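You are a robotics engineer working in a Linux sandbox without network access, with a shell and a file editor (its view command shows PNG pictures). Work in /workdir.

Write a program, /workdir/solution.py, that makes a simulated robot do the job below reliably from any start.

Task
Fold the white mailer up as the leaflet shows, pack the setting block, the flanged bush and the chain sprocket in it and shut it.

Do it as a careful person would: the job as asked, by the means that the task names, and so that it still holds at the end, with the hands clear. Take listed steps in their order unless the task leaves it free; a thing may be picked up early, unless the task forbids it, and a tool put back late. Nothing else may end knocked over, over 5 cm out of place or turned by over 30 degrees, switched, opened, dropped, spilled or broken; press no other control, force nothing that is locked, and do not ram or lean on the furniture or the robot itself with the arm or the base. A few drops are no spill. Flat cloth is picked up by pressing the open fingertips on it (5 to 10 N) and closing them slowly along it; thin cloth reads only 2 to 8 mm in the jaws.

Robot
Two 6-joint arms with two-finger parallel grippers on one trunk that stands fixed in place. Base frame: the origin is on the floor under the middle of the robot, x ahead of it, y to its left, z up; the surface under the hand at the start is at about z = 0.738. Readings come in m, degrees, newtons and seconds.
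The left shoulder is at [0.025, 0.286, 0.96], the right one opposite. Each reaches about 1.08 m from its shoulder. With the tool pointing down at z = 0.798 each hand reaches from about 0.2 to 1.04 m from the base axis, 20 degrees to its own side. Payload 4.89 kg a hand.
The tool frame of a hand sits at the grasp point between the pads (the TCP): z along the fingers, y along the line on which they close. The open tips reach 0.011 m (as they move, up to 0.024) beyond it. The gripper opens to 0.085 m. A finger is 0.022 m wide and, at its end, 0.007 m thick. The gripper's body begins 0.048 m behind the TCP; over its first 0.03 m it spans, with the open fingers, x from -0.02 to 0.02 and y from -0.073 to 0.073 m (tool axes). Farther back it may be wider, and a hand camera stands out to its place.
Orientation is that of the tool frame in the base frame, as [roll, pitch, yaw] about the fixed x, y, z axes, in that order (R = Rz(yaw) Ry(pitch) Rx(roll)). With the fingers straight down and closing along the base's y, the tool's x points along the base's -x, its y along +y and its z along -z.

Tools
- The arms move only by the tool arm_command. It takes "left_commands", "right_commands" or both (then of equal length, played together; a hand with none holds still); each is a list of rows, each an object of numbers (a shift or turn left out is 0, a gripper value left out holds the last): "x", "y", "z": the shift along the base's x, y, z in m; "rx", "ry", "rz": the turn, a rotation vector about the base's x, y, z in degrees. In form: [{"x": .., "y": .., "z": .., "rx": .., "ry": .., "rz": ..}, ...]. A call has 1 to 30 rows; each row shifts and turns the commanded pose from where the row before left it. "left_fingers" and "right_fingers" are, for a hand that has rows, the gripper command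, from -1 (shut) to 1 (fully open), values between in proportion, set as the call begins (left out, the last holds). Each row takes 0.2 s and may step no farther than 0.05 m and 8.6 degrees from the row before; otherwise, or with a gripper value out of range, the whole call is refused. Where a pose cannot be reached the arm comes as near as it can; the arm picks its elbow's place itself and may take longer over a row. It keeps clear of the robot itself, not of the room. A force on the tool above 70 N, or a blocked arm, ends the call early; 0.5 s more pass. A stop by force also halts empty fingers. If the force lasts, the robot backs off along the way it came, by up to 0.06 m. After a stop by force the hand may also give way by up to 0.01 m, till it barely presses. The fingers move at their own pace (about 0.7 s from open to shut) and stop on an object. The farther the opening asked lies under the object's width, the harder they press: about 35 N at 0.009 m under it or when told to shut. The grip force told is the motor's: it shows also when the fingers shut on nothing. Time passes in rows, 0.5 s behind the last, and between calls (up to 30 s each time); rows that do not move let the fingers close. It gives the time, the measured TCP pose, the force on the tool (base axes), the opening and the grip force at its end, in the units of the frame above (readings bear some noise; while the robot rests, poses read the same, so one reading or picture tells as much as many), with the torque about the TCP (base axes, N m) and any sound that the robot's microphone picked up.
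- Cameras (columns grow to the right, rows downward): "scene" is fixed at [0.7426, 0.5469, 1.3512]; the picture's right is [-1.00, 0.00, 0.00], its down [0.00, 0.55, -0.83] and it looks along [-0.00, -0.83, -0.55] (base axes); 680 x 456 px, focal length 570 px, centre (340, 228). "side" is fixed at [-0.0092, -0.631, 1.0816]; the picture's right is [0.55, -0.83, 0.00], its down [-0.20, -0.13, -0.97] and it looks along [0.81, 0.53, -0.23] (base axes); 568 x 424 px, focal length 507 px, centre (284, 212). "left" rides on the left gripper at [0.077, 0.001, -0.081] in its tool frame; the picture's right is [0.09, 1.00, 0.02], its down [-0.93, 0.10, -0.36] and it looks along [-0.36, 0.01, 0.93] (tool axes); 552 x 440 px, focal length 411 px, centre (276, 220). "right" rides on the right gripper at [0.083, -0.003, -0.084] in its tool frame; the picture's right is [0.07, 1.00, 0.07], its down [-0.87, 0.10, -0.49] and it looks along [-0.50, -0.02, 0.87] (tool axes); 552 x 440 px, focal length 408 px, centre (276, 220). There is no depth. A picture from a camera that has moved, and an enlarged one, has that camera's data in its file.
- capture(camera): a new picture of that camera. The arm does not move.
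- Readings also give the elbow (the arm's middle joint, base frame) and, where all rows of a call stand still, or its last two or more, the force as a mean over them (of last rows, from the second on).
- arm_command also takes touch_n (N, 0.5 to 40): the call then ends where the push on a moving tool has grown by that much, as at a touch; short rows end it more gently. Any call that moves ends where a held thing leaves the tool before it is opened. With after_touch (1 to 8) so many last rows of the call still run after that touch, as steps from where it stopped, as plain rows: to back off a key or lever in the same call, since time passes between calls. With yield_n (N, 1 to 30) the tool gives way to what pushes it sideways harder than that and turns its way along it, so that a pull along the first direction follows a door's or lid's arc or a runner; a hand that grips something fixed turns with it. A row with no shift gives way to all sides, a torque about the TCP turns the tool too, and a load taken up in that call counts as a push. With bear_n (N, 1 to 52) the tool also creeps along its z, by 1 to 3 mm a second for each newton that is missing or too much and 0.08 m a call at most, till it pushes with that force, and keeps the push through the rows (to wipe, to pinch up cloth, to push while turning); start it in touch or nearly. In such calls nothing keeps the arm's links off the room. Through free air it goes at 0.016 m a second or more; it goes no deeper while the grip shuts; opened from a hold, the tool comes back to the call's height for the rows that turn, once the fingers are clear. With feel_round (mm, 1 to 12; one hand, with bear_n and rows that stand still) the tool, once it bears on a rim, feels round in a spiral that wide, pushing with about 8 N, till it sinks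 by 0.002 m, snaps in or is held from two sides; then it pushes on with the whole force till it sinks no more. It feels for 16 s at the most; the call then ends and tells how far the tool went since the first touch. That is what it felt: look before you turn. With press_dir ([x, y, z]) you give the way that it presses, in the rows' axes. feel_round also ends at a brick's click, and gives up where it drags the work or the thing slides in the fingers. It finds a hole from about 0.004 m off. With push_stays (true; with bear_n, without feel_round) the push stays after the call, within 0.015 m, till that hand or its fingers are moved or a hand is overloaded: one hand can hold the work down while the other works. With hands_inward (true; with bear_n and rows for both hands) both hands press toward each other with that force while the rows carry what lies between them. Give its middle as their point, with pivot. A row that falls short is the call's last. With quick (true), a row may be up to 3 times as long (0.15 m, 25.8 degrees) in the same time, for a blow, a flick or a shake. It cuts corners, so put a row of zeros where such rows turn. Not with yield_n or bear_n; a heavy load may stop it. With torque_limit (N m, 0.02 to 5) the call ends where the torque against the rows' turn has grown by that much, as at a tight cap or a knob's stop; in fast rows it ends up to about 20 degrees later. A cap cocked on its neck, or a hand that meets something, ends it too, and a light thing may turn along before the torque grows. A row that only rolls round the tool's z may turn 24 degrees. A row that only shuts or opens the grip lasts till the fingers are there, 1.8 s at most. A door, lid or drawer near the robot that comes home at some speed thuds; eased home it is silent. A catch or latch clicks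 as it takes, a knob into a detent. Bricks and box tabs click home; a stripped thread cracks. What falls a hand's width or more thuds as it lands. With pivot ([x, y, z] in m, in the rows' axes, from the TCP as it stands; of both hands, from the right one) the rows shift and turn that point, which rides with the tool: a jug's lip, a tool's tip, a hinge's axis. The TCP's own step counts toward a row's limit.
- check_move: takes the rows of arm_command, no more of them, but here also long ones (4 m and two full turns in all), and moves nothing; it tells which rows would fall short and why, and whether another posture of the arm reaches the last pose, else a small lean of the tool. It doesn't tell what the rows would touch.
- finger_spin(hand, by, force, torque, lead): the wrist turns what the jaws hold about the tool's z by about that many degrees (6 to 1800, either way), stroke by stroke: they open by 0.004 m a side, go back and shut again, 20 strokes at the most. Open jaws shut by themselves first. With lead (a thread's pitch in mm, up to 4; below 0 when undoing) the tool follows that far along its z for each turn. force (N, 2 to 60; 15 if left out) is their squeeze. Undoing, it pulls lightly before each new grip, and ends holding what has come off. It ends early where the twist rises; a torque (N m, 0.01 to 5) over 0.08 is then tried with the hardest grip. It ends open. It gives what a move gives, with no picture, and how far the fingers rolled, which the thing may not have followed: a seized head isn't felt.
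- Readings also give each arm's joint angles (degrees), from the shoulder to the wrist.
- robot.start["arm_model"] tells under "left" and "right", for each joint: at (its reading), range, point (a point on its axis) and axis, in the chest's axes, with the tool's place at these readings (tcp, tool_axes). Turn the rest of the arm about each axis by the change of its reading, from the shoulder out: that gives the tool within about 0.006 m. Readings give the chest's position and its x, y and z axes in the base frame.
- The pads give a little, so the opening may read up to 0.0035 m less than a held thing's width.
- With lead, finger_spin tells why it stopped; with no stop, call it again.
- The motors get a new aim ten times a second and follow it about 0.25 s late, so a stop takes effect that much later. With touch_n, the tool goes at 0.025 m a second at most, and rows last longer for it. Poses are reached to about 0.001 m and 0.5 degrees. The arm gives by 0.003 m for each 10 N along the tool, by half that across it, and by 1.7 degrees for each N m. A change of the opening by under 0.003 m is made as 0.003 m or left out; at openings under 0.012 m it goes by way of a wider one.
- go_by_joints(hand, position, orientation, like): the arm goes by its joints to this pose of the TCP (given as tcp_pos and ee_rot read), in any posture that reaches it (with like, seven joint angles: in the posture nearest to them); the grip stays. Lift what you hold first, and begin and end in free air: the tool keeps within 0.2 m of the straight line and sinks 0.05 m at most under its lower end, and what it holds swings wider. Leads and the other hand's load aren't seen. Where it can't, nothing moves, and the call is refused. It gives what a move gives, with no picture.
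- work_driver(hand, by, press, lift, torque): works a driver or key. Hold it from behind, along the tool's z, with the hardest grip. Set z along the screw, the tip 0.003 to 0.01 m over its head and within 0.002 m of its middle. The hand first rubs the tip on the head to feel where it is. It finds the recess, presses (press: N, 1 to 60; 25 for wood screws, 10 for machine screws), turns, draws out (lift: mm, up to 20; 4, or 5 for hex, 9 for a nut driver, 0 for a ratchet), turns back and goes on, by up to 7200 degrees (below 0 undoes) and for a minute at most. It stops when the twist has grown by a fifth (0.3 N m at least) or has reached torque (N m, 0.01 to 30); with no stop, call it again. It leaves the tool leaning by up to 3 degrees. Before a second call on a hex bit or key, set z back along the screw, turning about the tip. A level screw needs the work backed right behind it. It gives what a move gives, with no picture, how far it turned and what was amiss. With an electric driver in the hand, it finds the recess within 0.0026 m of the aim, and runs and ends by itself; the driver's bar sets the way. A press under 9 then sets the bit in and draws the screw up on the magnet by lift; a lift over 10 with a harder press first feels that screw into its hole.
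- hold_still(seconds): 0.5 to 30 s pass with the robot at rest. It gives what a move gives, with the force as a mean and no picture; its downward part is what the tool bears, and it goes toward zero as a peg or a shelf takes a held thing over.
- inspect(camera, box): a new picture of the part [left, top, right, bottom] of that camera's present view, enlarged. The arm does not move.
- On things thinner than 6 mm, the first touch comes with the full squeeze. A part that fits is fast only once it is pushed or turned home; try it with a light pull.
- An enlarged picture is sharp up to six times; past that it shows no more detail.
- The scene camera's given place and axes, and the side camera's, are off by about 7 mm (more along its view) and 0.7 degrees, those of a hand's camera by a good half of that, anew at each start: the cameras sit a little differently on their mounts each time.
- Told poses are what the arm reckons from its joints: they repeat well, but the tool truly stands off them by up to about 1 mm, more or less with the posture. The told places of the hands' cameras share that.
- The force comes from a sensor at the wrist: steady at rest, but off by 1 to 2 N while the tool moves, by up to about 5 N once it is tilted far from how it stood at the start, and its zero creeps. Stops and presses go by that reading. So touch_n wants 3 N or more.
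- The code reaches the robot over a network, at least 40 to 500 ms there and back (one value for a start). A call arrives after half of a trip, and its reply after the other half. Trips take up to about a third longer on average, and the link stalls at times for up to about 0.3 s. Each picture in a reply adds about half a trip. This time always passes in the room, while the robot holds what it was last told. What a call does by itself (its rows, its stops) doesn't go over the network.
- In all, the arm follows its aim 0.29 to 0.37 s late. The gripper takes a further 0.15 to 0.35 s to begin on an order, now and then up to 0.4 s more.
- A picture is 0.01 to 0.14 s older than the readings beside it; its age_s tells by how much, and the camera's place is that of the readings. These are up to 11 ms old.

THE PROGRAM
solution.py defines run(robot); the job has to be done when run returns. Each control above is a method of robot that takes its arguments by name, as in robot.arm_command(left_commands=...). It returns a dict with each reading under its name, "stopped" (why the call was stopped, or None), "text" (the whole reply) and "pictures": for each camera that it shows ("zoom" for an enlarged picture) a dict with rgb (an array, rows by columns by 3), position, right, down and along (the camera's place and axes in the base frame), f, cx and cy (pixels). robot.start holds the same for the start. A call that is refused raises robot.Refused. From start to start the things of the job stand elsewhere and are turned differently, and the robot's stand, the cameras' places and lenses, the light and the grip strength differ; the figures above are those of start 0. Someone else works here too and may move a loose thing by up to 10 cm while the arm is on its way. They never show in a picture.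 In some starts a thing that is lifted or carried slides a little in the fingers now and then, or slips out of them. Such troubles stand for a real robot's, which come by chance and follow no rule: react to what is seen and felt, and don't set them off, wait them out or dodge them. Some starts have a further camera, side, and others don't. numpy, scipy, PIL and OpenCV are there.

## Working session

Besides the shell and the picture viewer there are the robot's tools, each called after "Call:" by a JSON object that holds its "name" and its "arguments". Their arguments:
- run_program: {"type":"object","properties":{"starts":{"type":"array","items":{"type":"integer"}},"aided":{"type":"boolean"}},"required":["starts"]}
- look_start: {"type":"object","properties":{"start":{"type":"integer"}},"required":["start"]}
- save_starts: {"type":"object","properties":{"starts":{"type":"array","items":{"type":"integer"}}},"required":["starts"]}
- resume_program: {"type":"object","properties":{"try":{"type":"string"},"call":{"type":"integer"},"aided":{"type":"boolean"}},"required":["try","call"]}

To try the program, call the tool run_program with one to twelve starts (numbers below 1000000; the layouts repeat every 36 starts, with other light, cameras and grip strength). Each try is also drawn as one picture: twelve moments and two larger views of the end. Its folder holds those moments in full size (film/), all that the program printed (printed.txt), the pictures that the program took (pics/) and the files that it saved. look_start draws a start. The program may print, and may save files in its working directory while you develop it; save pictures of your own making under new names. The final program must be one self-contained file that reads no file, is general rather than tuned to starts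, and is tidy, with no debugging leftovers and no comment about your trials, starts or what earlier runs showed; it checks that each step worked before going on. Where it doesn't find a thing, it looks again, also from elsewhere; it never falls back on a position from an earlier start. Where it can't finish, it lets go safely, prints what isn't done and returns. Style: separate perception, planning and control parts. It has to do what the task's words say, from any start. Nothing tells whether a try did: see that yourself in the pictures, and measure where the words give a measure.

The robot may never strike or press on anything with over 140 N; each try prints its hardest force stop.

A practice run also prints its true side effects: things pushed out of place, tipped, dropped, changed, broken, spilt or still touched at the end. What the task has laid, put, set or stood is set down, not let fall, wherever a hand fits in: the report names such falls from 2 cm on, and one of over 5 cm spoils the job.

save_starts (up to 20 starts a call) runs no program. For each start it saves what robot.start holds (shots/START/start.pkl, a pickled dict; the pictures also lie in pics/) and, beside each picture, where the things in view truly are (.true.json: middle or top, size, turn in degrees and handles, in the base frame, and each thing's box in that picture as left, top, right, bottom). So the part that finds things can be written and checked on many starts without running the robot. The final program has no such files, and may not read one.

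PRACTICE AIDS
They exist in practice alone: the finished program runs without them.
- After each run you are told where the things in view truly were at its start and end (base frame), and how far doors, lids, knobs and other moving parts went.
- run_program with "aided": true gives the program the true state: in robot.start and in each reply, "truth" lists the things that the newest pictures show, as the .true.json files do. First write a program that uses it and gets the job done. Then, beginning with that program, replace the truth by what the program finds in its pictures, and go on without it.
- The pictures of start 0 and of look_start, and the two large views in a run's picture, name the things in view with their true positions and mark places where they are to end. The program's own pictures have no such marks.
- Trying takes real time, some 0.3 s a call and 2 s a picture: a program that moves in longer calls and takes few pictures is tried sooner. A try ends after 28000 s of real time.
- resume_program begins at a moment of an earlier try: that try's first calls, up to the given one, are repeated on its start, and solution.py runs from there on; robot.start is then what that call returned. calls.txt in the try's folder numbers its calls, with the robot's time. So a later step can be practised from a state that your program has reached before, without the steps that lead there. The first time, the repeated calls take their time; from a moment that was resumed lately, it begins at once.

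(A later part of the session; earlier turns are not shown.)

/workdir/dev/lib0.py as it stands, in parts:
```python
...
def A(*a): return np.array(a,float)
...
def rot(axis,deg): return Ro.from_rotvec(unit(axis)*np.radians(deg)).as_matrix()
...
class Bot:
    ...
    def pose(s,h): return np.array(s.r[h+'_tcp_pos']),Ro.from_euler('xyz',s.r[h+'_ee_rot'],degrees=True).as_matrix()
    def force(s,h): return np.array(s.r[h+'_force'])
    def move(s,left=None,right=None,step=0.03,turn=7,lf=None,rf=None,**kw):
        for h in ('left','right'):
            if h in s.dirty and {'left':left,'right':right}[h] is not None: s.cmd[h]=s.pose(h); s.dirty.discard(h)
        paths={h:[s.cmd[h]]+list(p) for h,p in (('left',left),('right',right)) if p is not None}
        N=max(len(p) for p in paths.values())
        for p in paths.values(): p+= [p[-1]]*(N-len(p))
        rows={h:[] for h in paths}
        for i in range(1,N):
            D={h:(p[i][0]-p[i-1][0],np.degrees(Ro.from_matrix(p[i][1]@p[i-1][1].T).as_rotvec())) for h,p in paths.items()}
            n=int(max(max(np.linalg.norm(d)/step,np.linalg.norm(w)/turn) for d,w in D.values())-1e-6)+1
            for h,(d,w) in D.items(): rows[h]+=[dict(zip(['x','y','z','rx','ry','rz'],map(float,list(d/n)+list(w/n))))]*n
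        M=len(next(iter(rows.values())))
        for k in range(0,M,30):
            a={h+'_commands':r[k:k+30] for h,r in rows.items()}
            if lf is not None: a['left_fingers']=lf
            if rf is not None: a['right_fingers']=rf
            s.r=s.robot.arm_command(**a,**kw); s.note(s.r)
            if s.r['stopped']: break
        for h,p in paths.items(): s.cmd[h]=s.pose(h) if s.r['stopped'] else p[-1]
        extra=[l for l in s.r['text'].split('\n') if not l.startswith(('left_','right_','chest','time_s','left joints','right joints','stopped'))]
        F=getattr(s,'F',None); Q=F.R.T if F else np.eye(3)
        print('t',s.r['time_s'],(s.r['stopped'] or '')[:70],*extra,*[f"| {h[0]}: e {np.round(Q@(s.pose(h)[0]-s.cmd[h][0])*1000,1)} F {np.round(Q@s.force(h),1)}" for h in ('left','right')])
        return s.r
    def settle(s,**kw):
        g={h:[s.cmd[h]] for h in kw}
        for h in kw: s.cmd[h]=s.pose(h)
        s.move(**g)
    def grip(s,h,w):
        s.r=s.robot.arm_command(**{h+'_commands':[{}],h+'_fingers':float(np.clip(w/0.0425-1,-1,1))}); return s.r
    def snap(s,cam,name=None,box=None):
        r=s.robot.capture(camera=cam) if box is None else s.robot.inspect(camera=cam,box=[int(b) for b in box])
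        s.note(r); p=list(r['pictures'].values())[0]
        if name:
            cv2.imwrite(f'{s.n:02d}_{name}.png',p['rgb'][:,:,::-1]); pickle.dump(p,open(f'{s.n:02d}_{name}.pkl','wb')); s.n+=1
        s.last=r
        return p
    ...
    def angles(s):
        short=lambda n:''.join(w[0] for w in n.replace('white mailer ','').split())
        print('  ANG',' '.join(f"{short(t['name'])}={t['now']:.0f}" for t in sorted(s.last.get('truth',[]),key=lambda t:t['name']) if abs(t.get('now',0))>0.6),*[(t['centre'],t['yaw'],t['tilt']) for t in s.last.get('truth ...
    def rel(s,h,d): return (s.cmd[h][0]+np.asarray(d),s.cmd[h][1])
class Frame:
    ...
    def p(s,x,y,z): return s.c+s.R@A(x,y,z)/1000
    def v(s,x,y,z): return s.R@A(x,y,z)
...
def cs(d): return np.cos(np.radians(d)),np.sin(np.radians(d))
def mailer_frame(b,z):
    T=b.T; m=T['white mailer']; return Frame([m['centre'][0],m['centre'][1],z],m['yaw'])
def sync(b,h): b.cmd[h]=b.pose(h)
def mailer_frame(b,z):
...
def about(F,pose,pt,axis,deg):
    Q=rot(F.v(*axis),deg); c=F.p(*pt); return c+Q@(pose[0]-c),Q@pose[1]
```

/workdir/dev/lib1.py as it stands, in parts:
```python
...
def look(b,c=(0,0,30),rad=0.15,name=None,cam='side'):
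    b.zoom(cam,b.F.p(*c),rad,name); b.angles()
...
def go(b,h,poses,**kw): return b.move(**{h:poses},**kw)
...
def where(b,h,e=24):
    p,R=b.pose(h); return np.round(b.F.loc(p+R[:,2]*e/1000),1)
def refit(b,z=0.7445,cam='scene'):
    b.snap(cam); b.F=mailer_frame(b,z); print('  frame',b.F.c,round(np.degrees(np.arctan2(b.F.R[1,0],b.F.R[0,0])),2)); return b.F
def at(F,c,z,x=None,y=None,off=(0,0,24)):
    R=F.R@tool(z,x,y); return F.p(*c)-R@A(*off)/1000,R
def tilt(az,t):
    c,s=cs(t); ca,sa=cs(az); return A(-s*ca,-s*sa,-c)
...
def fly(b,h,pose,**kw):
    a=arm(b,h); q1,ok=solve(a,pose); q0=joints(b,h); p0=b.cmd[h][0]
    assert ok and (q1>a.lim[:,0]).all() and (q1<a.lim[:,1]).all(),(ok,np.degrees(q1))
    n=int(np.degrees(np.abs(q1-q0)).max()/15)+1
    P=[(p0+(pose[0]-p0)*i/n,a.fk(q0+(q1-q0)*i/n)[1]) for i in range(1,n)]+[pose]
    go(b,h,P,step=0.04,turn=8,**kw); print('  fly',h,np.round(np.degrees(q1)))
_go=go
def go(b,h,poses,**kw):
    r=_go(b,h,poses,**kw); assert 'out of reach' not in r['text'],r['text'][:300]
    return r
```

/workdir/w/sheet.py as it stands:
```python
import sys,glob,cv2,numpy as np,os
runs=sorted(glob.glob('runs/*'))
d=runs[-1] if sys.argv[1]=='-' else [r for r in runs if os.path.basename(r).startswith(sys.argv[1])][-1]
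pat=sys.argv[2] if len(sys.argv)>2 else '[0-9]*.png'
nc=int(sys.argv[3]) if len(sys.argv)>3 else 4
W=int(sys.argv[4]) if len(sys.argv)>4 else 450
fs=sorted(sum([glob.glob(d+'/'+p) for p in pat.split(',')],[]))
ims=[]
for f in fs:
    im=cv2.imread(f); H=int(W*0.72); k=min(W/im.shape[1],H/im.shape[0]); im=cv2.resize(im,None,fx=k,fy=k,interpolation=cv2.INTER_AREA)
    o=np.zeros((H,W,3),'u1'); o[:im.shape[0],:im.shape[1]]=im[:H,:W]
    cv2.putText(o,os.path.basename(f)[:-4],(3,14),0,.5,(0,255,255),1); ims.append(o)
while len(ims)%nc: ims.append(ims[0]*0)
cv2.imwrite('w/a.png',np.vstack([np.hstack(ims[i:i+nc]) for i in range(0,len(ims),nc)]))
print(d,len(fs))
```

Call:
{"name": "resume_program", "arguments": {"try": "016_start28", "call": 56, "aided": true}}

```text
start 28: the program ran to its end; ended at 158 s after 27 calls; force stops 0; side effects: spares box is still touched; picture: runs/017_start28/film.png
truly, at the start (base frame, m): white mailer middle [0.739, -0.076, 0.746], turned -87.0 degrees; setting block middle [0.897, 0.148, 0.754], turned -17.0 degrees; white mailer inside top [0.743, -0.076, 0.747], turned -87.0 degrees; flanged bush middle [0.927, -0.371, 0.754], turned -156.0 degrees; chain sprocket middle [0.758, 0.278, 0.755], turned 176.0 degrees; white mailer right inner wall middle [0.747, -0.238, 0.746], turned to 0.0 degrees (shut 90.0, open 0.0); white mailer right front ear middle [0.67, -0.182, 0.746], turned to -0.0 degrees (shut 90.0, open 0.0); white mailer right wall top middle [0.746, -0.211, 0.746], turned to -0.0 degrees (shut 90.0, open 0.0); white mailer right outer wall middle [0.744, -0.184, 0.746], turned to -0.0 degrees (shut 90.0, open 0.0); white mailer left front ear middle [0.659, 0.022, 0.746], turned to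 -0.0 degrees (shut 90.0, open 0.0); white mailer left inner wall middle [0.73, 0.087, 0.746], turned to 0.0 degrees (shut 90.0, open 0.0); white mailer left wall top middle [0.731, 0.06, 0.746], turned to -0.0 degrees (shut 90.0, open 0.0); white mailer right back ear middle [0.819, -0.174, 0.746], turned to 0.0 degrees (shut 90.0, open 0.0); white mailer left outer wall middle [0.733, 0.032, 0.746], turned to -0.0 degrees (shut 90.0, open 0.0); white mailer front wall middle [0.663, -0.08, 0.746], turned to 0.0 degrees (shut 90.0, open 0.0); white mailer left back ear middle [0.808, 0.03, 0.746], turned to 0.0 degrees (shut 90.0, open 0.0)
truly, at the end (base frame, m): white mailer middle [0.757, -0.075, 0.746], turned -168.0 degrees; setting block middle [0.897, 0.148, 0.754], turned -17.0 degrees; white mailer inside top [0.758, -0.079, 0.747], turned -168.0 degrees; flanged bush middle [0.927, -0.371, 0.754], turned -156.0 degrees; chain sprocket middle [0.758, 0.278, 0.755], turned 176.0 degrees; white mailer front wall middle [0.746, -0.022, 0.77], turned to 84.0 degrees (shut 90.0, open 0.0); white mailer back wall middle [0.772, -0.149, 0.746], turned to 0.0 degrees (shut 90.0, open 0.0); white mailer left outer wall middle [0.863, -0.053, 0.746], turned to 0.0 degrees (shut 90.0, open 0.0); white mailer right outer wall middle [0.651, -0.096, 0.746], turned to 0.0 degrees (shut 90.0, open 0.0); white mailer left front ear middle [0.846, -0.001, 0.769], turned to -1.1 degrees (shut 90.0, open 0.0); white mailer right front ear middle [0.646, -0.042, 0.769], turned to -1.1 degrees (shut 90.0, open 0.0); white mailer left back ear middle [0.872, -0.127, 0.746], turned to 0.1 degrees (shut 90.0, open 0.0); white mailer right back ear middle [0.672, -0.168, 0.746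], turned to 0.1 degrees (shut 90.0, open 0.0); white mailer left wall top middle [0.89, -0.047, 0.746], turned to 0.0 degrees (shut 90.0, open 0.0); white mailer right wall top middle [0.624, -0.102, 0.746], turned to 0.0 degrees (shut 90.0, open 0.0); white mailer lid middle [0.787, -0.222, 0.746], turned to 0.1 degrees (shut 90.0, open 0.0)
truly, parts that move: white mailer right inner wall turns from 90 (shut) to 0 (open) degrees: 0 at the start, 0 to 0 on the way, -0 at the end; white mailer right front ear turns from 90 (shut) to 0 (open) degrees: -0 at the start, -1.1 to -0 on the way, -1.1 at the end; white mailer right wall top turns from 90 (shut) to 0 (open) degrees: -0 at the start, -0 to -0 on the way, 0 at the end; white mailer right outer wall turns from 90 (shut) to 0 (open) degrees: -0 at the start, -0 to -0 on the way, 0 at the end; white mailer left front ear turns from 90 (shut) to 0 (open) degrees: -0 at the start, -1.1 to -0 on the way, -1.1 at the end; white mailer left inner wall turns from 90 (shut) to 0 (open) degrees: 0 at the start, 0 to 0 on the way, 0 at the end; white mailer left wall top turns from 90 (shut) to 0 (open) degrees: -0 at the start, -0 to -0 on the way, 0 at the end; white mailer right back ear turns from 90 (shut) to 0 (open) degrees: 0 at the start, 0 to 0.1 on the way, 0.1 at the end
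e [ 0.7566 -0.0746  0.7445] -168.47
t 128.5  | l: e [-0.  -0.1  0. ] F [-0.4 -0.6  0. ] | r: e [ 1.3 -0.6 -0.9] F [-0.4 -0.7 -0.2]
  fly right [   0.   40.   71.  110.   90. -101.]
t 130.1  | l: e [ 0.1 -0.1  0.1] F [-0.6  0.1  0.1] | r: e [ 0.3 -0.4 -0.3] F [-0.3 -0.6  0.3]
t 133.4  | l: e [ 0.3 -0.4  0.5] F [ 1.9 -1.1 -1. ] | r: e [ 0.5 -0.2 -1.2] F [-0.6 -1.   0.7]
  fly left [ 18.  48.  73. 140.  60. -55.]
t 134.8  | l: e [-0.2 -0.1  0.1] F [ 1.2 -1.1 -0.8] | r: e [ 0.7 -0.1 -1. ] F [-0.6 -0.7  0.5]
t 135.7  | l: e [-0.2 -0.1  0.4] F [ 1.5 -0.7 -0.4] | r: e [ 0.7 -0.1 -1. ] F [-0.5 -0.8  0.4]
[17.9, 56.2, 0.0, 74.4, 149.5, 60.1, -55.5]
t 137.5  | l: e [ -0.4  -0.3 -13.2] F [ 5.5 -3.2 24.2] | r: e [ 1.1 -0.3 -0.3] F [-0.3 -0.9  0.1]
t 138.4  | l: e [ -0.4  -0.3 -13.2] F [ 6.  -3.9 25.9] | r: e [-0.4 -0.3  0.4] F [-0.3 -0.   0.5]
t 139.2  | l: e [ -0.5  -0.2 -13.2] F [ 6.4 -3.6 26.3] | r: e [ 0.2 -0.4  0.6] F [-0.  -0.5  1. ]
t 141.3 stopped in row 7 (right hand): the force on the tool changed by as muc | l: e [ -0.5  -0.2 -13.2] F [ 6.2 -3.3 26.1] | r: e [0. 0. 0.] F [-0.7  0.1  1.6]
z0 0.7
t 143.0  | l: e [ -0.5  -0.2 -13.2] F [ 6.  -3.2 25.7] | r: e [-0.4  0.6 -0.7] F [-0.3 -0.8  0.2]
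t 143.8  | l: e [ -0.5  -0.2 -13.2] F [ 6.  -3.3 25.4] | r: e [ 0.2 -0.5  0.1] F [-0.3 -0.5  0.1]
t 146.7 stopped in row 11 (right hand): the force on the tool changed by as mu | l: e [ -0.5  -0.2 -13.2] F [ 5.7 -3.1 25.7] | r: e [0. 0. 0.] F [ 0.6  1.  -0.4]
y0 243.2
  ANG fw=84 lfe=-1 rfe=-1 ([0.757, -0.075, 0.746], -168.0, 0)
t 148.5  | l: e [ -0.5  -0.2 -13.2] F [ 5.9 -3.2 25.7] | r: e [-1.2 -0.5 -0.3] F [-0.1 -0.3 -0.1]
  ANG fw=84 lfe=-1 rfe=-1 ([0.757, -0.075, 0.746], -168.0, 0)
t 150.3  | l: e [ -0.6  -0.2 -13.2] F [ 5.6 -2.8 26. ] | r: e [-1.  -0.6 -0.3] F [-0.3 -0.5 -0.3]
  ANG fw=84 lfe=-1 rfe=-1 ([0.757, -0.075, 0.746], -168.0, 0)
t 152.2  | l: e [ -0.6  -0.2 -13.2] F [ 5.6 -3.4 25.3] | r: e [-0.7  0.3  0. ] F [ 0.2 -0.5  0.6]
  ANG fw=84 lfe=-1 rfe=-1 ([0.757, -0.075, 0.746], -168.0, 0)
t 154.0  | l: e [ -0.6  -0.2 -13.2] F [ 6.1 -3.5 25.6] | r: e [-1.1  0.5  0.7] F [-0.4  0.1  0.5]
  ANG fw=84 lfe=-1 rfe=-1 ([0.757, -0.075, 0.746], -168.0, 0)
t 155.8  | l: e [ -0.6  -0.2 -13.2] F [ 5.7 -2.8 25.7] | r: e [-1.2 -0.2  0.7] F [-0.3 -0.3  0.4]
  ANG fw=84 lfe=-1 rfe=-1 ([0.757, -0.075, 0.746], -168.0, 0)
t 157.5  | l: e [ -0.6  -0.2 -13.2] F [ 5.9 -2.6 25.7] | r: e [-0.8  0.3  0.2] F [-0.3 -0.1 -0.1]
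  ANG fw=84 lfe=-1 rfe=-1 ([0.757, -0.075, 0.746], -168.0, 0)
```

```bash
cd /workdir; python3 - <<'E'
s=open('/workdir/dev/lib0.py').read()
s=s.replace("""        print('t',s.r['time_s'],(s.r['stopped'] or '')[:70],*extra,*[f"| {h[0]}: e {np.round(Q@(s.pose(h)[0]-s.cmd[h][0])*1000,1)} F {np.round(Q@s.force(h),1)}" for h in ('left','right')])""",
"""        s.info=' '.join([(s.r['stopped'] or '')[:60],*[e[:90] for e in extra]]+[f"{h[0]}: e {np.round(Q@(s.pose(h)[0]-s.cmd[h][0])*1000,1)} F {np.round(Q@s.force(h),1)}" for h in paths])
        if (s.r['stopped'] and 'touch_n' not in kw) or extra: print('!!',s.r['time_s'],s.info)""")
s=s.replace("print('  ANG',","print(' ',getattr(s,'info',''),'|',").replace("*[(t['centre'],t['yaw'],t['tilt'])","*[(*t['centre'][:2],t['yaw'],t['tilt'])")
open('/workdir/dev/lib0.py','w').write(s)
s=open('/workdir/dev/lib1.py').read()
s=s.replace("; print('  fly',h,np.round(np.degrees(q1)))","")
open('/workdir/dev/lib1.py','w').write(s)
E
sed -n 62,72p runs/017_start28/calls.txt
cat > dev/e4.py <<'E'
def run(robot):
    b=Bot(robot)
    F=b.F=Frame([0.7566,-0.0746,0.7445],-168.47)
    R=lambda y,z,t=0,x=0:at(F,(x,y,z),tilt(90,t),x=(0,1,0),off=(-11,0,24))
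    y0=243.2
    for pre,z in ((0.7,1.2),(1.5,1.2),(2.5,1.2),(1.5,0.6)):
        go(b,'right',[R(250,z+3),R(247,z)]); b.settle(right=1)
        go(b,'right',[R(y0-pre,z)],step=0.002); print('pre',pre,z,where(b,'right'),b.info)
        def arc(a):
            r=(y0-pre-51.5)-min(a,60)*0.2; c,s=cs(a); return R(51.5+r*c,z+r*s,t=np.interp(a,[15,80],[0,40]))
        for a0,a1 in ((0,1),(1,3),(3,8)):
            go(b,'right',[arc(a) for a in np.linspace(a0,a1,6)[1:]]); look(b,(0,200,20),0.07,'a%d'%a1,cam='scene')
        go(b,'right',[R(255,30)])
E
cat dev/lib0.py dev/lib1.py dev/e4.py > solution.py
```

```text
62 135.7 s arm_command
63 137.5 s arm_command
64 138.4 s arm_command
65 139.2 s arm_command
66 141.3 s arm_command
67 143.0 s arm_command
68 143.8 s arm_command
69 146.7 s arm_command
70 146.7 s capture
71 146.8 s inspect
72 148.5 s arm_command
```

Call:
{"name": "resume_program", "arguments": {"try": "017_start28", "call": 68, "aided": true}}

```text
start 28: the program ran to its end; ended at 182 s after 41 calls; force stops 0; side effects: spares box is still touched; picture: runs/018_start28/film.png
truly, at the start (base frame, m): white mailer middle [0.739, -0.076, 0.746], turned -87.0 degrees; setting block middle [0.897, 0.148, 0.754], turned -17.0 degrees; white mailer inside top [0.743, -0.076, 0.747], turned -87.0 degrees; flanged bush middle [0.927, -0.371, 0.754], turned -156.0 degrees; chain sprocket middle [0.758, 0.278, 0.755], turned 176.0 degrees; white mailer right inner wall middle [0.747, -0.238, 0.746], turned to 0.0 degrees (shut 90.0, open 0.0); white mailer right front ear middle [0.67, -0.182, 0.746], turned to -0.0 degrees (shut 90.0, open 0.0); white mailer right wall top middle [0.746, -0.211, 0.746], turned to -0.0 degrees (shut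 90.0, open 0.0); white mailer right outer wall middle [0.744, -0.184, 0.746], turned to -0.0 degrees (shut 90.0, open 0.0); white mailer left front ear middle [0.659, 0.022, 0.746], turned to -0.0 degrees (shut 90.0, open 0.0); white mailer left inner wall middle [0.73, 0.087, 0.746], turned to 0.0 degrees (shut 90.0, open 0.0); white mailer left wall top middle [0.731, 0.06, 0.746], turned to -0.0 degrees (shut 90.0, open 0.0); white mailer right back ear middle [0.819, -0.174, 0.746], turned to 0.0 degrees (shut 90.0, open 0.0); white mailer left outer wall middle [0.733, 0.032, 0.746], turned to -0.0 degrees (shut 90.0, open 0.0); white mailer front wall middle [0.663, -0.08, 0.746], turned to 0.0 degrees (shut 90.0, open 0.0); white mailer left back ear middle [0.808, 0.03, 0.746], turned to 0.0 degrees (shut 90.0, open 0.0)
truly, at the end (base frame, m): white mailer middle [0.757, -0.075, 0.746], turned -168.0 degrees; setting block middle [0.897, 0.148, 0.754], turned -17.0 degrees; white mailer inside top [0.758, -0.079, 0.747], turned -168.0 degrees; flanged bush middle [0.927, -0.371, 0.754], turned -156.0 degrees; chain sprocket middle [0.758, 0.278, 0.755], turned 176.0 degrees; white mailer front wall middle [0.746, -0.022, 0.77], turned to 84.0 degrees (shut 90.0, open 0.0); white mailer tuck flap middle [0.801, -0.291, 0.746], turned to 0.3 degrees (shut 90.0, open 0.0); white mailer back wall middle [0.772, -0.149, 0.746], turned to 0.1 degrees (shut 90.0, open 0.0); white mailer left outer wall middle [0.863, -0.053, 0.746], turned to 0.0 degrees (shut 90.0, open 0.0); white mailer right outer wall middle [0.651, -0.096, 0.746], turned to 0.0 degrees (shut 90.0, open 0.0); white mailer left front ear middle [0.846, -0.001, 0.769], turned to -1.1 degrees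 (shut 90.0, open 0.0); white mailer right front ear middle [0.646, -0.042, 0.769], turned to -1.1 degrees (shut 90.0, open 0.0); white mailer lid middle [0.787, -0.222, 0.746], turned to -0.1 degrees (shut 90.0, open 0.0); white mailer left back ear middle [0.872, -0.127, 0.746], turned to 0.1 degrees (shut 90.0, open 0.0); white mailer right back ear middle [0.672, -0.168, 0.746], turned to 0.1 degrees (shut 90.0, open 0.0); white mailer left wall top middle [0.89, -0.047, 0.746], turned to 0.0 degrees (shut 90.0, open 0.0)
truly, parts that move: white mailer right inner wall turns from 90 (shut) to 0 (open) degrees: 0 at the start, 0 to 0 on the way, -0 at the end; white mailer right front ear turns from 90 (shut) to 0 (open) degrees: -0 at the start, -1.1 to -0 on the way, -1.1 at the end; white mailer right wall top turns from 90 (shut) to 0 (open) degrees: -0 at the start, -0 to -0 on the way, 0 at the end; white mailer right outer wall turns from 90 (shut) to 0 (open) degrees: -0 at the start, -0 to -0 on the way, 0 at the end; white mailer left front ear turns from 90 (shut) to 0 (open) degrees: -0 at the start, -1.1 to -0 on the way, -1.1 at the end; white mailer left inner wall turns from 90 (shut) to 0 (open) degrees: 0 at the start, 0 to 0 on the way, 0 at the end; white mailer left wall top turns from 90 (shut) to 0 (open) degrees: -0 at the start, -0 to -0 on the way, 0 at the end; white mailer right back ear turns from 90 (shut) to 0 (open) degrees: 0 at the start, 0 to 0.1 on the way, 0.1 at the end
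pre 0.7 1.2 [  0.2 254.2   1.3]  r: e [0.1 0.7 0.1] F [0.7 2.1 0.6]
   r: e [ 0.1  1.  -0. ] F [-0.5  3.3 -0.6] | fw=84 lfe=-1 rfe=-1 (0.757, -0.075, -168.0, 0)
   r: e [ 0.4  1.5 -0.5] F [-2.   3.5  0.2] | bw=2 fw=84 lfe=-1 l=2 rfe=-1 (0.757, -0.075, -168.0, 0)
   r: e [ 0.1  1.9 -0.5] F [1.  4.1 0.5] | bw=4 fw=84 lfe=-1 l=5 rfe=-1 (0.757, -0.075, -168.0, 0)
pre 1.5 1.2 [  0.4 254.    1.2]  r: e [0.4 1.3 0. ] F [0.5 3.4 0.4]
   r: e [ 0.2  1.6 -0. ] F [-1.4  2.9 -0.1] | fw=84 lfe=-1 rfe=-1 (0.757, -0.075, -168.0, 0)
   r: e [ 0.2  2.  -1.2] F [1.3 4.  0. ] | bw=2 fw=84 lfe=-1 l=2 rfe=-1 (0.757, -0.075, -168.0, 0)
   r: e [ 0.1  2.9 -0.4] F [1.1 5.2 0.2] | bw=4 fw=84 lfe=-1 l=5 rfe=-1 (0.757, -0.075, -168.0, 0)
pre 2.5 1.2 [ -0.1 254.2   1.1]  r: e [-0.1  2.3 -0.1] F [2.1 4.6 1. ]
   r: e [ 0.   2.2 -0.3] F [1.9 4.5 0. ] | fw=84 lfe=-1 rfe=-1 (0.757, -0.075, -168.0, 0)
   r: e [-0.1  3.1 -0.6] F [ 1.   4.3 -0.2] | bw=2 fw=84 lfe=-1 l=2 rfe=-1 (0.757, -0.075, -168.0, 0)
   r: e [0.1 3.2 0.2] F [-1.   7.2  1. ] | bw=4 fw=84 lfe=-1 l=5 rfe=-1 (0.757, -0.075, -168.0, 0)
pre 1.5 0.6 [  0.3 253.9   0.7]  r: e [0.3 1.2 0.1] F [2.  2.4 1.6]
   r: e [ 0.5  1.6 -0.8] F [1.2 2.9 0.1] | fw=84 lfe=-1 rfe=-1 (0.757, -0.075, -168.0, 0)
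   r: e [ 0.2  2.  -0.7] F [ 0.1  3.2 -0.2] | bw=2 fw=84 lfe=-1 l=2 rfe=-1 (0.757, -0.075, -168.0, 0)
   r: e [ 0.2  2.8 -0.6] F [ 1.7  5.7 -0.2] | bw=4 fw=84 lfe=-1 l=5 rfe=-1 (0.757, -0.075, -168.0, 0)
```

```bash
cd /workdir; cat > dev/e4.py <<'E'
def run(robot):
    b=Bot(robot)
    F=b.F=Frame([0.7566,-0.0746,0.7445],-168.47)
    R=lambda y,z,t=0,x=0:at(F,(x,y,z),tilt(90,t),x=(0,1,0),off=(-11,0,24))
    y0=243.2; z=1.2
    go(b,'right',[R(247,z)]); b.settle(right=1)
    go(b,'right',[R(y0-2.5,z)],step=0.002)
    def arc(a):
        r=np.interp(a,[0,20,40,55,65,75,85,92],[189.2,185,176,158,130,95,60,41]); c,s=cs(a)
        return R(51.5+r*c+np.interp(a,[60,90],[0,1.5])*s,z+r*s-np.interp(a,[60,90],[0,1.5])*c,t=np.interp(a,[20,55,90,120],[0,40,40,25]))
    for a0,a1 in ((0,6),(6,20),(20,40),(40,55),(55,70),(70,92),(92,110),(110,125),(125,135),(135,142)):
        go(b,'right',[arc(a) for a in np.linspace(a0,a1,6)[1:]]); look(b,(0,80,80),0.2,'a%d'%a1)
    robot.hold_still(seconds=30); robot.hold_still(seconds=30); look(b,(0,80,80),0.2,'h')
    go(b,'right',[arc(a) for a in (130,115,100,92)]+[R(90,50,40)]); look(b,(0,80,80),0.2,'r')
    go(b,'right',[R(150,150,30)]); 
    go(b,'left',[b.rel('left',F.v(0,-0.04,0.1))]); look(b,(0,80,80),0.2,'r',cam='scene')
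E
cat dev/lib0.py dev/lib1.py dev/e4.py > solution.py
cat > w/last.sh <<'E'
d=$(ls -d /workdir/runs/* | tail -1); cat $d/printed.txt | cut -c1-${1:-200}
E
```

```text
(no output)
```

Call:
{"name": "resume_program", "arguments": {"try": "017_start28", "call": 68, "aided": true}}

```text
start 28: the program ran to its end; ended at 231 s after 33 calls; force stops 0; side effects: none; picture: runs/019_start28/film.png
truly, at the start (base frame, m): white mailer middle [0.739, -0.076, 0.746], turned -87.0 degrees; setting block middle [0.897, 0.148, 0.754], turned -17.0 degrees; white mailer inside top [0.743, -0.076, 0.747], turned -87.0 degrees; flanged bush middle [0.927, -0.371, 0.754], turned -156.0 degrees; chain sprocket middle [0.758, 0.278, 0.755], turned 176.0 degrees; white mailer right inner wall middle [0.747, -0.238, 0.746], turned to 0.0 degrees (shut 90.0, open 0.0); white mailer right front ear middle [0.67, -0.182, 0.746], turned to -0.0 degrees (shut 90.0, open 0.0); white mailer right wall top middle [0.746, -0.211, 0.746], turned to -0.0 degrees (shut 90.0, open 0.0); white mailer right outer wall middle [0.744, -0.184, 0.746], turned to -0.0 degrees (shut 90.0, open 0.0); white mailer left front ear middle [0.659, 0.022, 0.746], turned to -0.0 degrees (shut 90.0, open 0.0); white mailer left inner wall middle [0.73, 0.087, 0.746], turned to 0.0 degrees (shut 90.0, open 0.0); white mailer left wall top middle [0.731, 0.06, 0.746], turned to -0.0 degrees (shut 90.0, open 0.0); white mailer right back ear middle [0.819, -0.174, 0.746], turned to 0.0 degrees (shut 90.0, open 0.0); white mailer left outer wall middle [0.733, 0.032, 0.746], turned to -0.0 degrees (shut 90.0, open 0.0); white mailer front wall middle [0.663, -0.08, 0.746], turned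 to 0.0 degrees (shut 90.0, open 0.0); white mailer left back ear middle [0.808, 0.03, 0.746], turned to 0.0 degrees (shut 90.0, open 0.0)
truly, at the end (base frame, m): white mailer middle [0.757, -0.074, 0.746], turned -168.0 degrees; setting block middle [0.897, 0.148, 0.754], turned -17.0 degrees; white mailer inside top [0.758, -0.078, 0.747], turned -168.0 degrees; flanged bush middle [0.927, -0.371, 0.754], turned -156.0 degrees; chain sprocket middle [0.758, 0.278, 0.755], turned 176.0 degrees; white mailer front wall middle [0.746, -0.021, 0.77], turned to 84.0 degrees (shut 90.0, open 0.0); white mailer tuck flap middle [0.793, -0.251, 0.823], turned to 60.9 degrees (shut 90.0, open 0.0); white mailer right front ear middle [0.646, -0.041, 0.769], turned to -1.1 degrees (shut 90.0, open 0.0); white mailer left front ear middle [0.846, 0.0, 0.769], turned to -1.1 degrees (shut 90.0, open 0.0); white mailer lid middle [0.786, -0.213, 0.774], turned to 34.1 degrees (shut 90.0, open 0.0); white mailer right outer wall middle [0.651, -0.096, 0.746], turned to 0.0 degrees (shut 90.0, open 0.0); white mailer left outer wall middle [0.863, -0.052, 0.746], turned to 0.0 degrees (shut 90.0, open 0.0); white mailer back wall middle [0.772, -0.148, 0.746], turned to 0.1 degrees (shut 90.0, open 0.0); white mailer left lid wing middle [0.873, -0.196, 0.775], turned to 0.0 degrees (shut 90.0, open 0.0); white mailer right lid wing middle [0.698, -0.232, 0.775], turned to 0.0 degrees (shut 90.0, open 0.0); white mailer right wall top middle [0.624, -0.101, 0.746], turned to 0.0 degrees (shut 90.0, open 0.0)
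truly, parts that move: white mailer right inner wall turns from 90 (shut) to 0 (open) degrees: 0 at the start, 0 to 0 on the way, 0 at the end; white mailer right front ear turns from 90 (shut) to 0 (open) degrees: -0 at the start, -1.1 to -0 on the way, -1.1 at the end; white mailer right wall top turns from 90 (shut) to 0 (open) degrees: -0 at the start, -0 to -0 on the way, 0 at the end; white mailer right outer wall turns from 90 (shut) to 0 (open) degrees: -0 at the start, -0 to -0 on the way, 0 at the end; white mailer left front ear turns from 90 (shut) to 0 (open) degrees: -0 at the start, -1.1 to -0 on the way, -1.1 at the end; white mailer left inner wall turns from 90 (shut) to 0 (open) degrees: 0 at the start, 0 to 0 on the way, 0 at the end; white mailer left wall top turns from 90 (shut) to 0 (open) degrees: -0 at the start, -0 to -0 on the way, -0 at the end; white mailer right back ear turns from 90 (shut) to 0 (open) degrees: 0 at the start, 0 to 0.2 on the way, 0.2 at the end
   r: e [-0.3  3.6 -0.7] F [-0.9  6.8  0.3] | bw=3 fw=84 lfe=-1 l=4 rfe=-1 (0.757, -0.075, -168.0, 0)
   r: e [-0.3  4.6  0.8] F [-0.4 11.   3.6] | bw=6 fw=84 lfe=-1 l=16 rfe=-1 tf=6 (0.757, -0.075, -168.0, 0)
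   r: e [-0.4  2.1  0.6] F [1.1 4.2 3.6] | bw=1 fw=84 lfe=-1 l=49 rfe=-1 tf=8 (0.757, -0.075, -168.0, 0)
   r: e [-0.1  3.5  6.1] F [ 1.1  5.8 14.9] | fw=84 lfe=-1 l=70 rfe=-1 tf=8 (0.757, -0.075, -168.0, 0)
   r: e [-0.5  1.5  1.8] F [-1.2  2.2  6.1] | fw=84 lfe=-1 l=73 rfe=-1 tf=118 (0.757, -0.075, -168.0, 0)
   r: e [-0.3 -0.3 -1. ] F [-0.8 -0.3  0.7] | fw=84 lfe=-1 l=34 tf=61 (0.757, -0.075, -168.0, 0)
   r: e [-0.2 -0.  -0.7] F [-0.8  0.8  0.3] | bw=2 fw=84 lfe=-1 l=44 rfe=-1 tf=62 (0.757, -0.075, -168.0, 0)
   r: e [ 0.1  0.5 -0.7] F [-0.3  0.6  0.7] | bw=2 fw=84 lfe=-1 l=49 rfe=-1 tf=70 (0.757, -0.075, -168.0, 0)
   r: e [-0.4  0.5  0.2] F [-0.6  2.7  3.2] | fw=84 lfe=-1 l=53 rfe=-1 tf=77 (0.757, -0.075, -168.0, 0)
   r: e [-0.6  2.2  2.4] F [-0.3  5.   7.2] | fw=84 lfe=-1 l=54 rfe=-1 tf=83 (0.757, -0.075, -168.0, 0)
   r: e [-0.6  2.2  2.4] F [-0.3  5.   7.2] | fw=84 lfe=-1 l=54 rfe=-1 tf=84 (0.757, -0.074, -168.0, 0)
   r: e [-0.3  0.6 -0.7] F [-1.  -0.6  0.5] | fw=84 lfe=-1 l=34 rfe=-1 tf=61 (0.757, -0.074, -168.0, 0)
   l: e [  0.6  -0.3 -13.8] F [ 2.4 -1.4  0.1] | fw=84 lfe=-1 l=34 rfe=-1 tf=61 (0.757, -0.074, -168.0, 0)
```

```bash
cd /workdir; python3 w/sheet.py - '[0-9]*.png' 5 380
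```

```text
runs/019_start28 13
```

View /workdir/w/a.png

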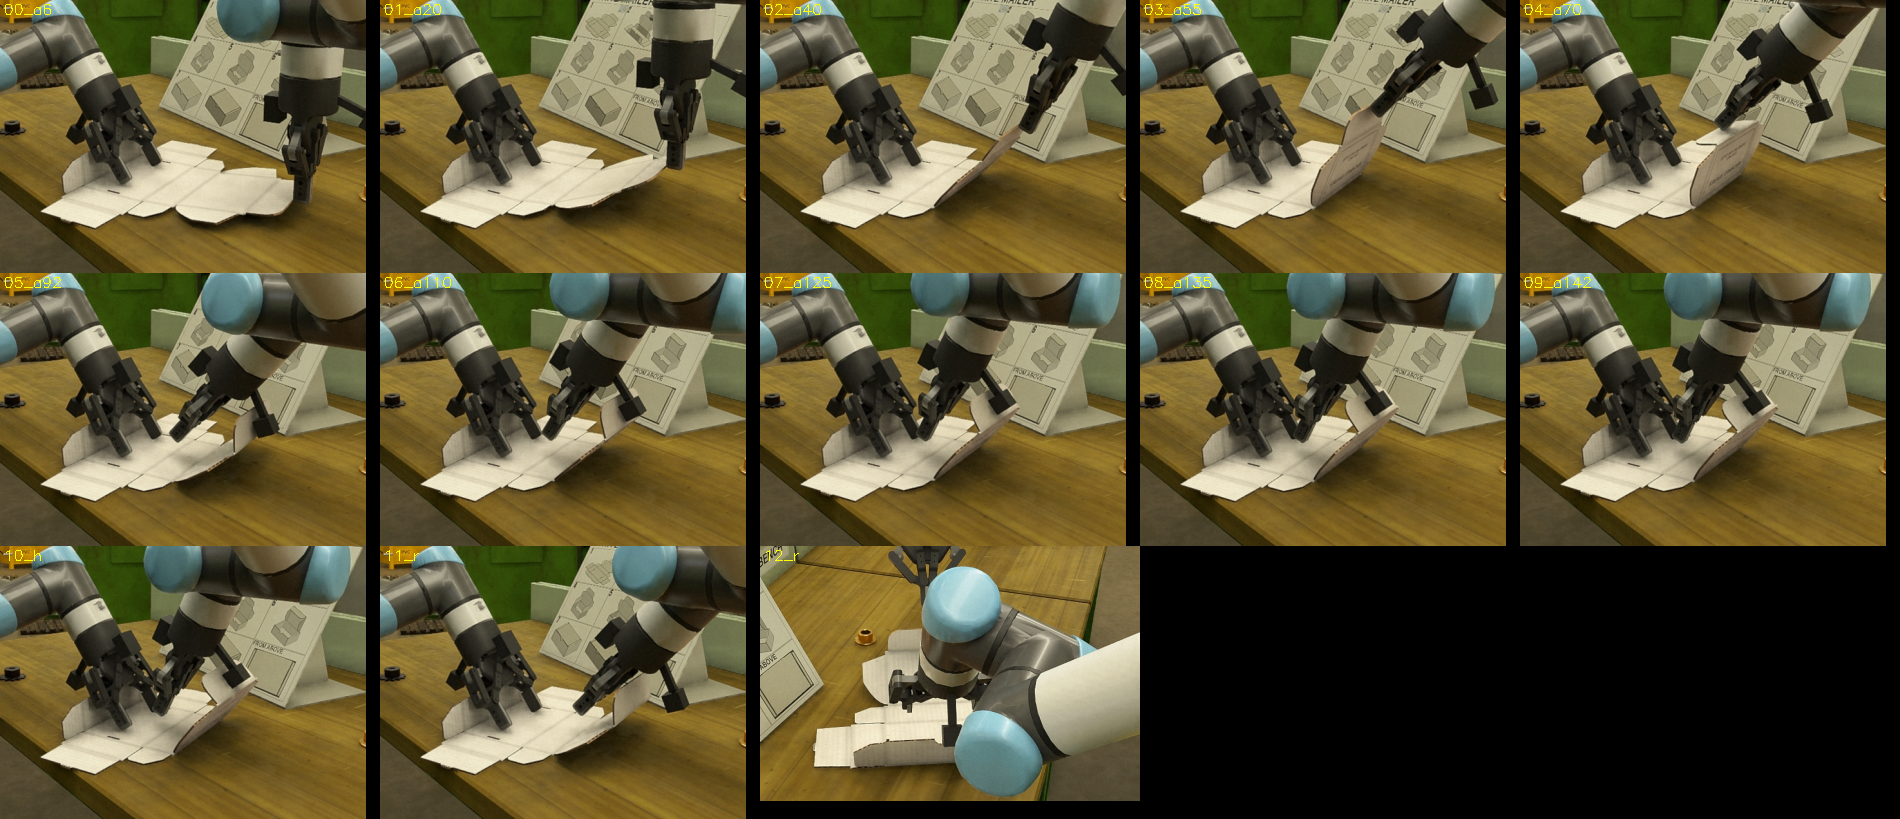

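```bash
cd /workdir; python3 - <<'E'
import cv2,numpy as np
d='runs/019_start28/'
ims=[cv2.imread(d+f) for f in ('01_a20.png','02_a40.png','03_a55.png')]
print(ims[0].shape)
H,W=ims[0].shape[:2]
out=[]
for im,(u,v) in zip(ims,((.8,.56),(.73,.44),(.64,.38))):
    u=int(u*W);v=int(v*H);r=int(W*.13)
    out.append(cv2.resize(((im[v-r:v+r,u-r:u+r]/255.)**.6*255).astype('u1'),(520,520),interpolation=cv2.INTER_CUBIC))
cv2.imwrite('w/a.png',np.hstack(out))
E
```

```text
(424, 568, 3)
```

View /workdir/w/a.png

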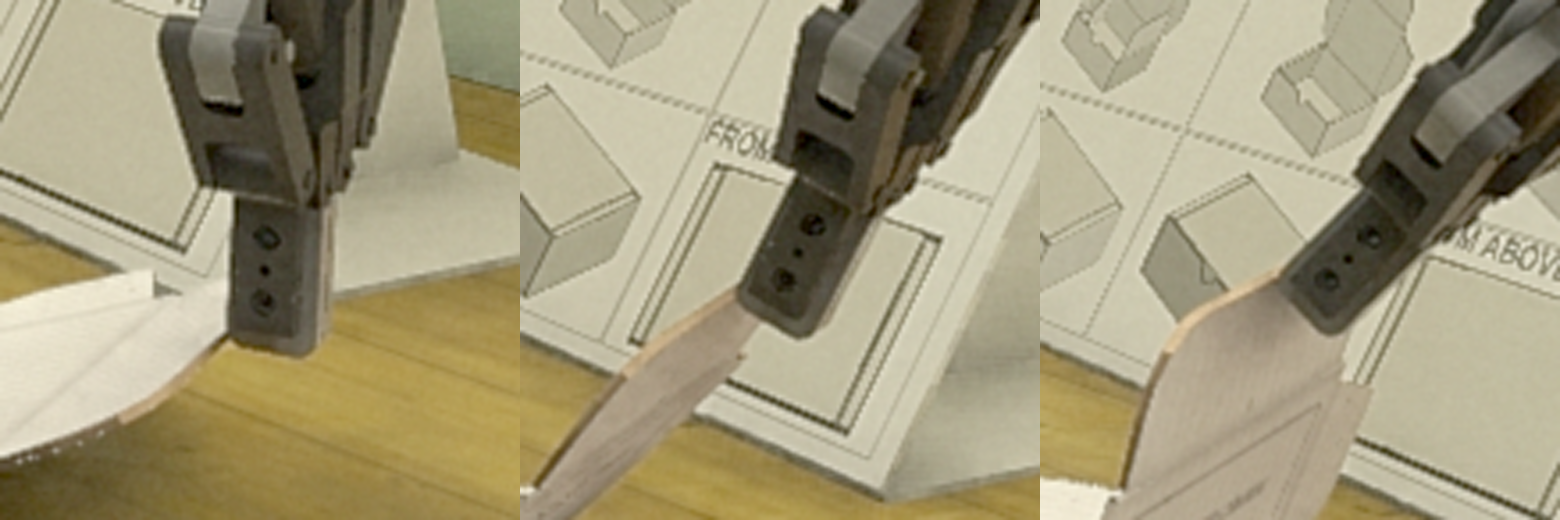

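```bash
cd /workdir; cat > dev/e5.py <<'E'
def run(robot):
    b=Bot(robot)
    F=refit(b)
    print(where(b,'right'))
    p0=b.cmd['right']; p0=(p0[0]+A(0,0,0.003),p0[1])
    z=F.R.T@p0[1][:,2]; a0=np.degrees(np.arctan2(-z[2],z[1]))
    sh=F.v(0,0.03,0)
    Rp=lambda a:(lambda P:(P[0]+sh,P[1]))(about(F,p0,(0,-51.5,1.5),(-1,0,0),a-a0))
    go(b,'right',[Rp(a0)]+[Rp(a) for a in np.linspace(a0,40,8)[1:]])
    F=b.F=Frame(F.c+sh,np.degrees(np.arctan2(F.R[1,0],F.R[0,0])))
    look(b,(0,60,80),0.25,'t')
    c,s=cs(30)
    def L(tau,a,back=0):
        P=at(F,(-68-back*c,101+back*s,1.5),(c,-s,0),x=(s,c,0))
        P=about(F,P,(0,51.5,1.5),(1,0,0),a)
        return about(F,P,(0,-51.5,1.5),(1,0,0),tau)
    tau=36
    fly(b,'left',L(tau,0,90)); print(b.r['left_joint angles']); go(b,'left',[L(tau,0)]); b.settle(left=1); look(b,(0,60,80),0.25,'in'); b.snap('left','l')
    b.grip('left',0); look(b,(0,60,80),0.25,'grip')
    b.grip('right',0.04); go(b,'right',[b.rel('right',-b.cmd['right'][1][:,2]*0.06),b.rel('right',F.v(0.2,-0.1,0.15))])
    look(b,(0,60,80),0.25,'free')
    go(b,'left',[L(tau*(1-u),60*u) for u in np.linspace(0,1,9)[1:]]); look(b,(0,60,80),0.25,'down')
    cur=60
    for a in (90,120,135,141):
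        go(b,'left',[L(0,x) for x in np.linspace(cur,a,6)[1:]]); cur=a; look(b,(0,30,80),0.2,'a%d'%a)
    print(b.r['left_joint angles'])
    robot.hold_still(seconds=30); robot.hold_still(seconds=30)
    go(b,'left',[L(0,x) for x in np.linspace(cur,88,8)[1:]]); look(b,(0,30,80),0.2)
    b.grip('left',0.04); go(b,'left',[L(0,88,90)]); look(b,(0,30,80),0.2,'end')
E
cat dev/lib0.py dev/lib1.py dev/e5.py > solution.py
```

```text
(no output)
```

Call:
{"name": "resume_program", "arguments": {"try": "014_start28", "call": 52, "aided": true}}

```text
start 28: the program crashed; ended at 121 s after 4 calls; force stops 0; side effects: spares box front is still touched; picture: runs/020_start28/film.png
truly, at the start (base frame, m): white mailer middle [0.739, -0.076, 0.746], turned -87.0 degrees; setting block middle [0.897, 0.148, 0.754], turned -17.0 degrees; white mailer inside top [0.743, -0.076, 0.747], turned -87.0 degrees; flanged bush middle [0.927, -0.371, 0.754], turned -156.0 degrees; chain sprocket middle [0.758, 0.278, 0.755], turned 176.0 degrees; white mailer right inner wall middle [0.747, -0.238, 0.746], turned to 0.0 degrees (shut 90.0, open 0.0); white mailer right front ear middle [0.67, -0.182, 0.746], turned to -0.0 degrees (shut 90.0, open 0.0); white mailer right wall top middle [0.746, -0.211, 0.746], turned to -0.0 degrees (shut 90.0, open 0.0); white mailer right outer wall middle [0.744, -0.184, 0.746], turned to -0.0 degrees (shut 90.0, open 0.0); white mailer left front ear middle [0.659, 0.022, 0.746], turned to -0.0 degrees (shut 90.0, open 0.0); white mailer left inner wall middle [0.73, 0.087, 0.746], turned to 0.0 degrees (shut 90.0, open 0.0); white mailer left wall top middle [0.731, 0.06, 0.746], turned to -0.0 degrees (shut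 90.0, open 0.0); white mailer right back ear middle [0.819, -0.174, 0.746], turned to 0.0 degrees (shut 90.0, open 0.0); white mailer left outer wall middle [0.733, 0.032, 0.746], turned to -0.0 degrees (shut 90.0, open 0.0); white mailer front wall middle [0.663, -0.08, 0.746], turned to 0.0 degrees (shut 90.0, open 0.0); white mailer left back ear middle [0.808, 0.03, 0.746], turned to 0.0 degrees (shut 90.0, open 0.0)
truly, at the end (base frame, m): white mailer middle [0.694, -0.065, 0.758], turned -99.0 degrees; setting block middle [0.897, 0.148, 0.754], turned -17.0 degrees; white mailer inside top [0.697, -0.066, 0.761], turned -99.0 degrees; flanged bush middle [0.927, -0.371, 0.754], turned -156.0 degrees; chain sprocket middle [0.758, 0.278, 0.755], turned 176.0 degrees; white mailer front wall middle [0.626, -0.055, 0.761], turned to 52.2 degrees (shut 90.0, open 0.0); white mailer right front ear middle [0.611, -0.156, 0.76], turned to -1.1 degrees (shut 90.0, open 0.0); white mailer right outer wall middle [0.677, -0.172, 0.759], turned to 3.1 degrees (shut 90.0, open 0.0); white mailer right wall top middle [0.672, -0.199, 0.761], turned to 0.0 degrees (shut 90.0, open 0.0); white mailer left front ear middle [0.642, 0.046, 0.76], turned to -1.1 degrees (shut 90.0, open 0.0); white mailer right inner wall middle [0.668, -0.226, 0.762], turned to -0.0 degrees (shut 90.0, open 0.0); white mailer back wall middle [0.767, -0.076, 0.776], turned to -0.0 degrees (shut 90.0, open 0.0); white mailer left outer wall middle [0.71, 0.042, 0.759], turned to 1.5 degrees (shut 90.0, open 0.0); white mailer right back ear middle [0.75, -0.177, 0.776], turned to 0.1 degrees (shut 90.0, open 0.0); white mailer left wall top middle [0.714, 0.069, 0.76], turned to 0.0 degrees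 (shut 90.0, open 0.0); white mailer left back ear middle [0.781, 0.025, 0.776], turned to 0.1 degrees (shut 90.0, open 0.0)
truly, parts that move: white mailer right inner wall turns from 90 (shut) to 0 (open) degrees: 0 at the start, 0 to 0 on the way, -0 at the end; white mailer right front ear turns from 90 (shut) to 0 (open) degrees: -0 at the start, -1.1 to -0 on the way, -1.1 at the end; white mailer right wall top turns from 90 (shut) to 0 (open) degrees: -0 at the start, -0 to -0 on the way, 0 at the end; white mailer right outer wall turns from 90 (shut) to 0 (open) degrees: -0 at the start, -0 to 3.1 on the way, 3.1 at the end; white mailer left front ear turns from 90 (shut) to 0 (open) degrees: -0 at the start, -1.1 to -0 on the way, -1.1 at the end; white mailer left inner wall turns from 90 (shut) to 0 (open) degrees: 0 at the start, 0 to 0 on the way, 0 at the end; white mailer left wall top turns from 90 (shut) to 0 (open) degrees: -0 at the start, -0 to -0 on the way, 0 at the end; white mailer right back ear turns from 90 (shut) to 0 (open) degrees: 0 at the start, 0 to 0.1 on the way, 0.1 at the end
  frame [ 0.6688 -0.0614  0.7445] -98.55
[ 35.7 -53.9  31.5]
   r: e [-0.1 -1.1 -2.5] F [-0.5  2.2  9.9] | fw=52 lfe=-1 low=2 rfe=-1 row=3 (0.694, -0.065, -99.0, 14)
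Traceback (most recent call last):
  File "solution.py", line 171, in run
    fly(b,'left',L(tau,0,90)); print(b.r['left_joint angles']); go(b,'left',[L(tau,0)]); b.settle(left=1); look(b,(0,60,80),0.25,'in'); b.snap('left','l')
    ~~~^^^^^^^^^^^^^^^^^^^^^^
  File "solution.py", line 146, in fly
    assert ok and (q1>a.lim[:,0]).all() and (q1<a.lim[:,1]).all(),(ok,np.degrees(q1))
           ^^^^^^^^^^^^^^^^^^^^^^^^^^^^^^^^^^^^^^^^^^^^^^^^^^^^^^
AssertionError: (False, array([  0.7217,  90.5647, -10.5435,  19.785 ,  36.4926,  82.464 ]))
```

```bash
cd /workdir; python3 w/sheet.py - '[0-9]*.png' 4 420
```

```text
runs/020_start28 1
```

View /workdir/w/a.png

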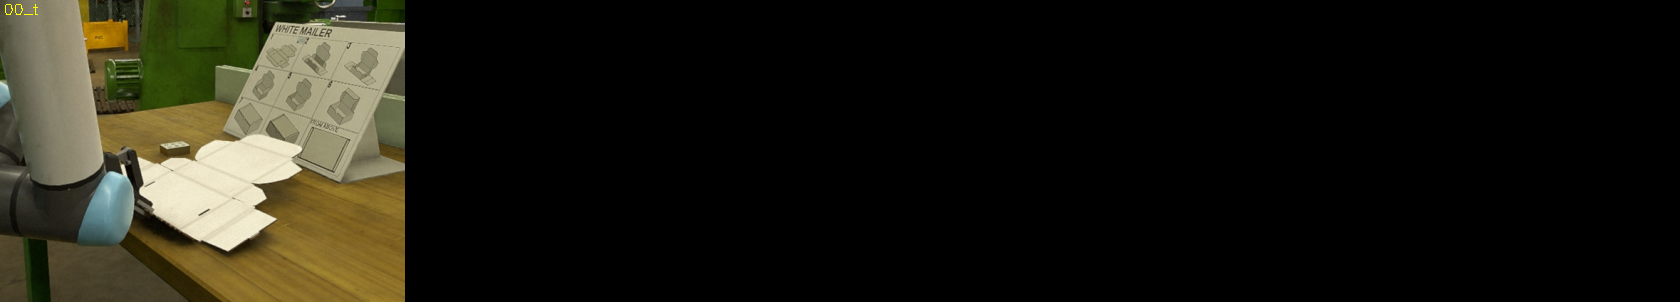

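```bash
cd /workdir; cat > dev/e6.py <<'E'
def yaw(F): return np.degrees(np.arctan2(F.R[1,0],F.R[0,0]))
def run(robot):
    b=Bot(robot); h='right'
    go(b,'left',[b.rel('left',A(-.1,.2,0.05))])
    F=refit(b); sg=-1
    for name,c,d,n in (('base',(0,0),0,12),('base',(0,0),0,5),('basey',(0,0),90,12),('diag',(0,0),32,12),('inner',(160,0),90,12),('span',(125,0),0,12),('baseouter',(75,0),0,12),('frontbase',(0,-40),90,12),('earouter',(104,-35),90,12),('basear',(75,-45),-45,12)):
        P=lambda z:at(F,(*c,z),(0,0,-1),y=(*cs(d),0),off=(0,0,11))
        if (P(0)[1][0,0])>0: d+=180
        fly(b,h,P(30)); go(b,h,[P(7)]); go(b,h,[b.cmd[h]]*4,bear_n=n)
        p0=b.pose(h); b.cmd[h]=p0
        go(b,h,[(p0[0],rot([0,0,1],sg*30)@p0[1])],turn=4,bear_n=n); i=b.info
        sync(b,h); go(b,h,[b.rel(h,A(0,0,0.03))])
        G=mailer_frame(b,.7445) if b.snap('scene') else 0
        print(name,n,'turn',round(yaw(G)-yaw(F),1),'slip',np.round((G.p(*c,0)-F.p(*c,0))*1000,1)[:2],i)
        F=b.F=G; sg=-sg
E
cat dev/lib0.py dev/lib1.py dev/e6.py > solution.py
```

```text
(no output)
```

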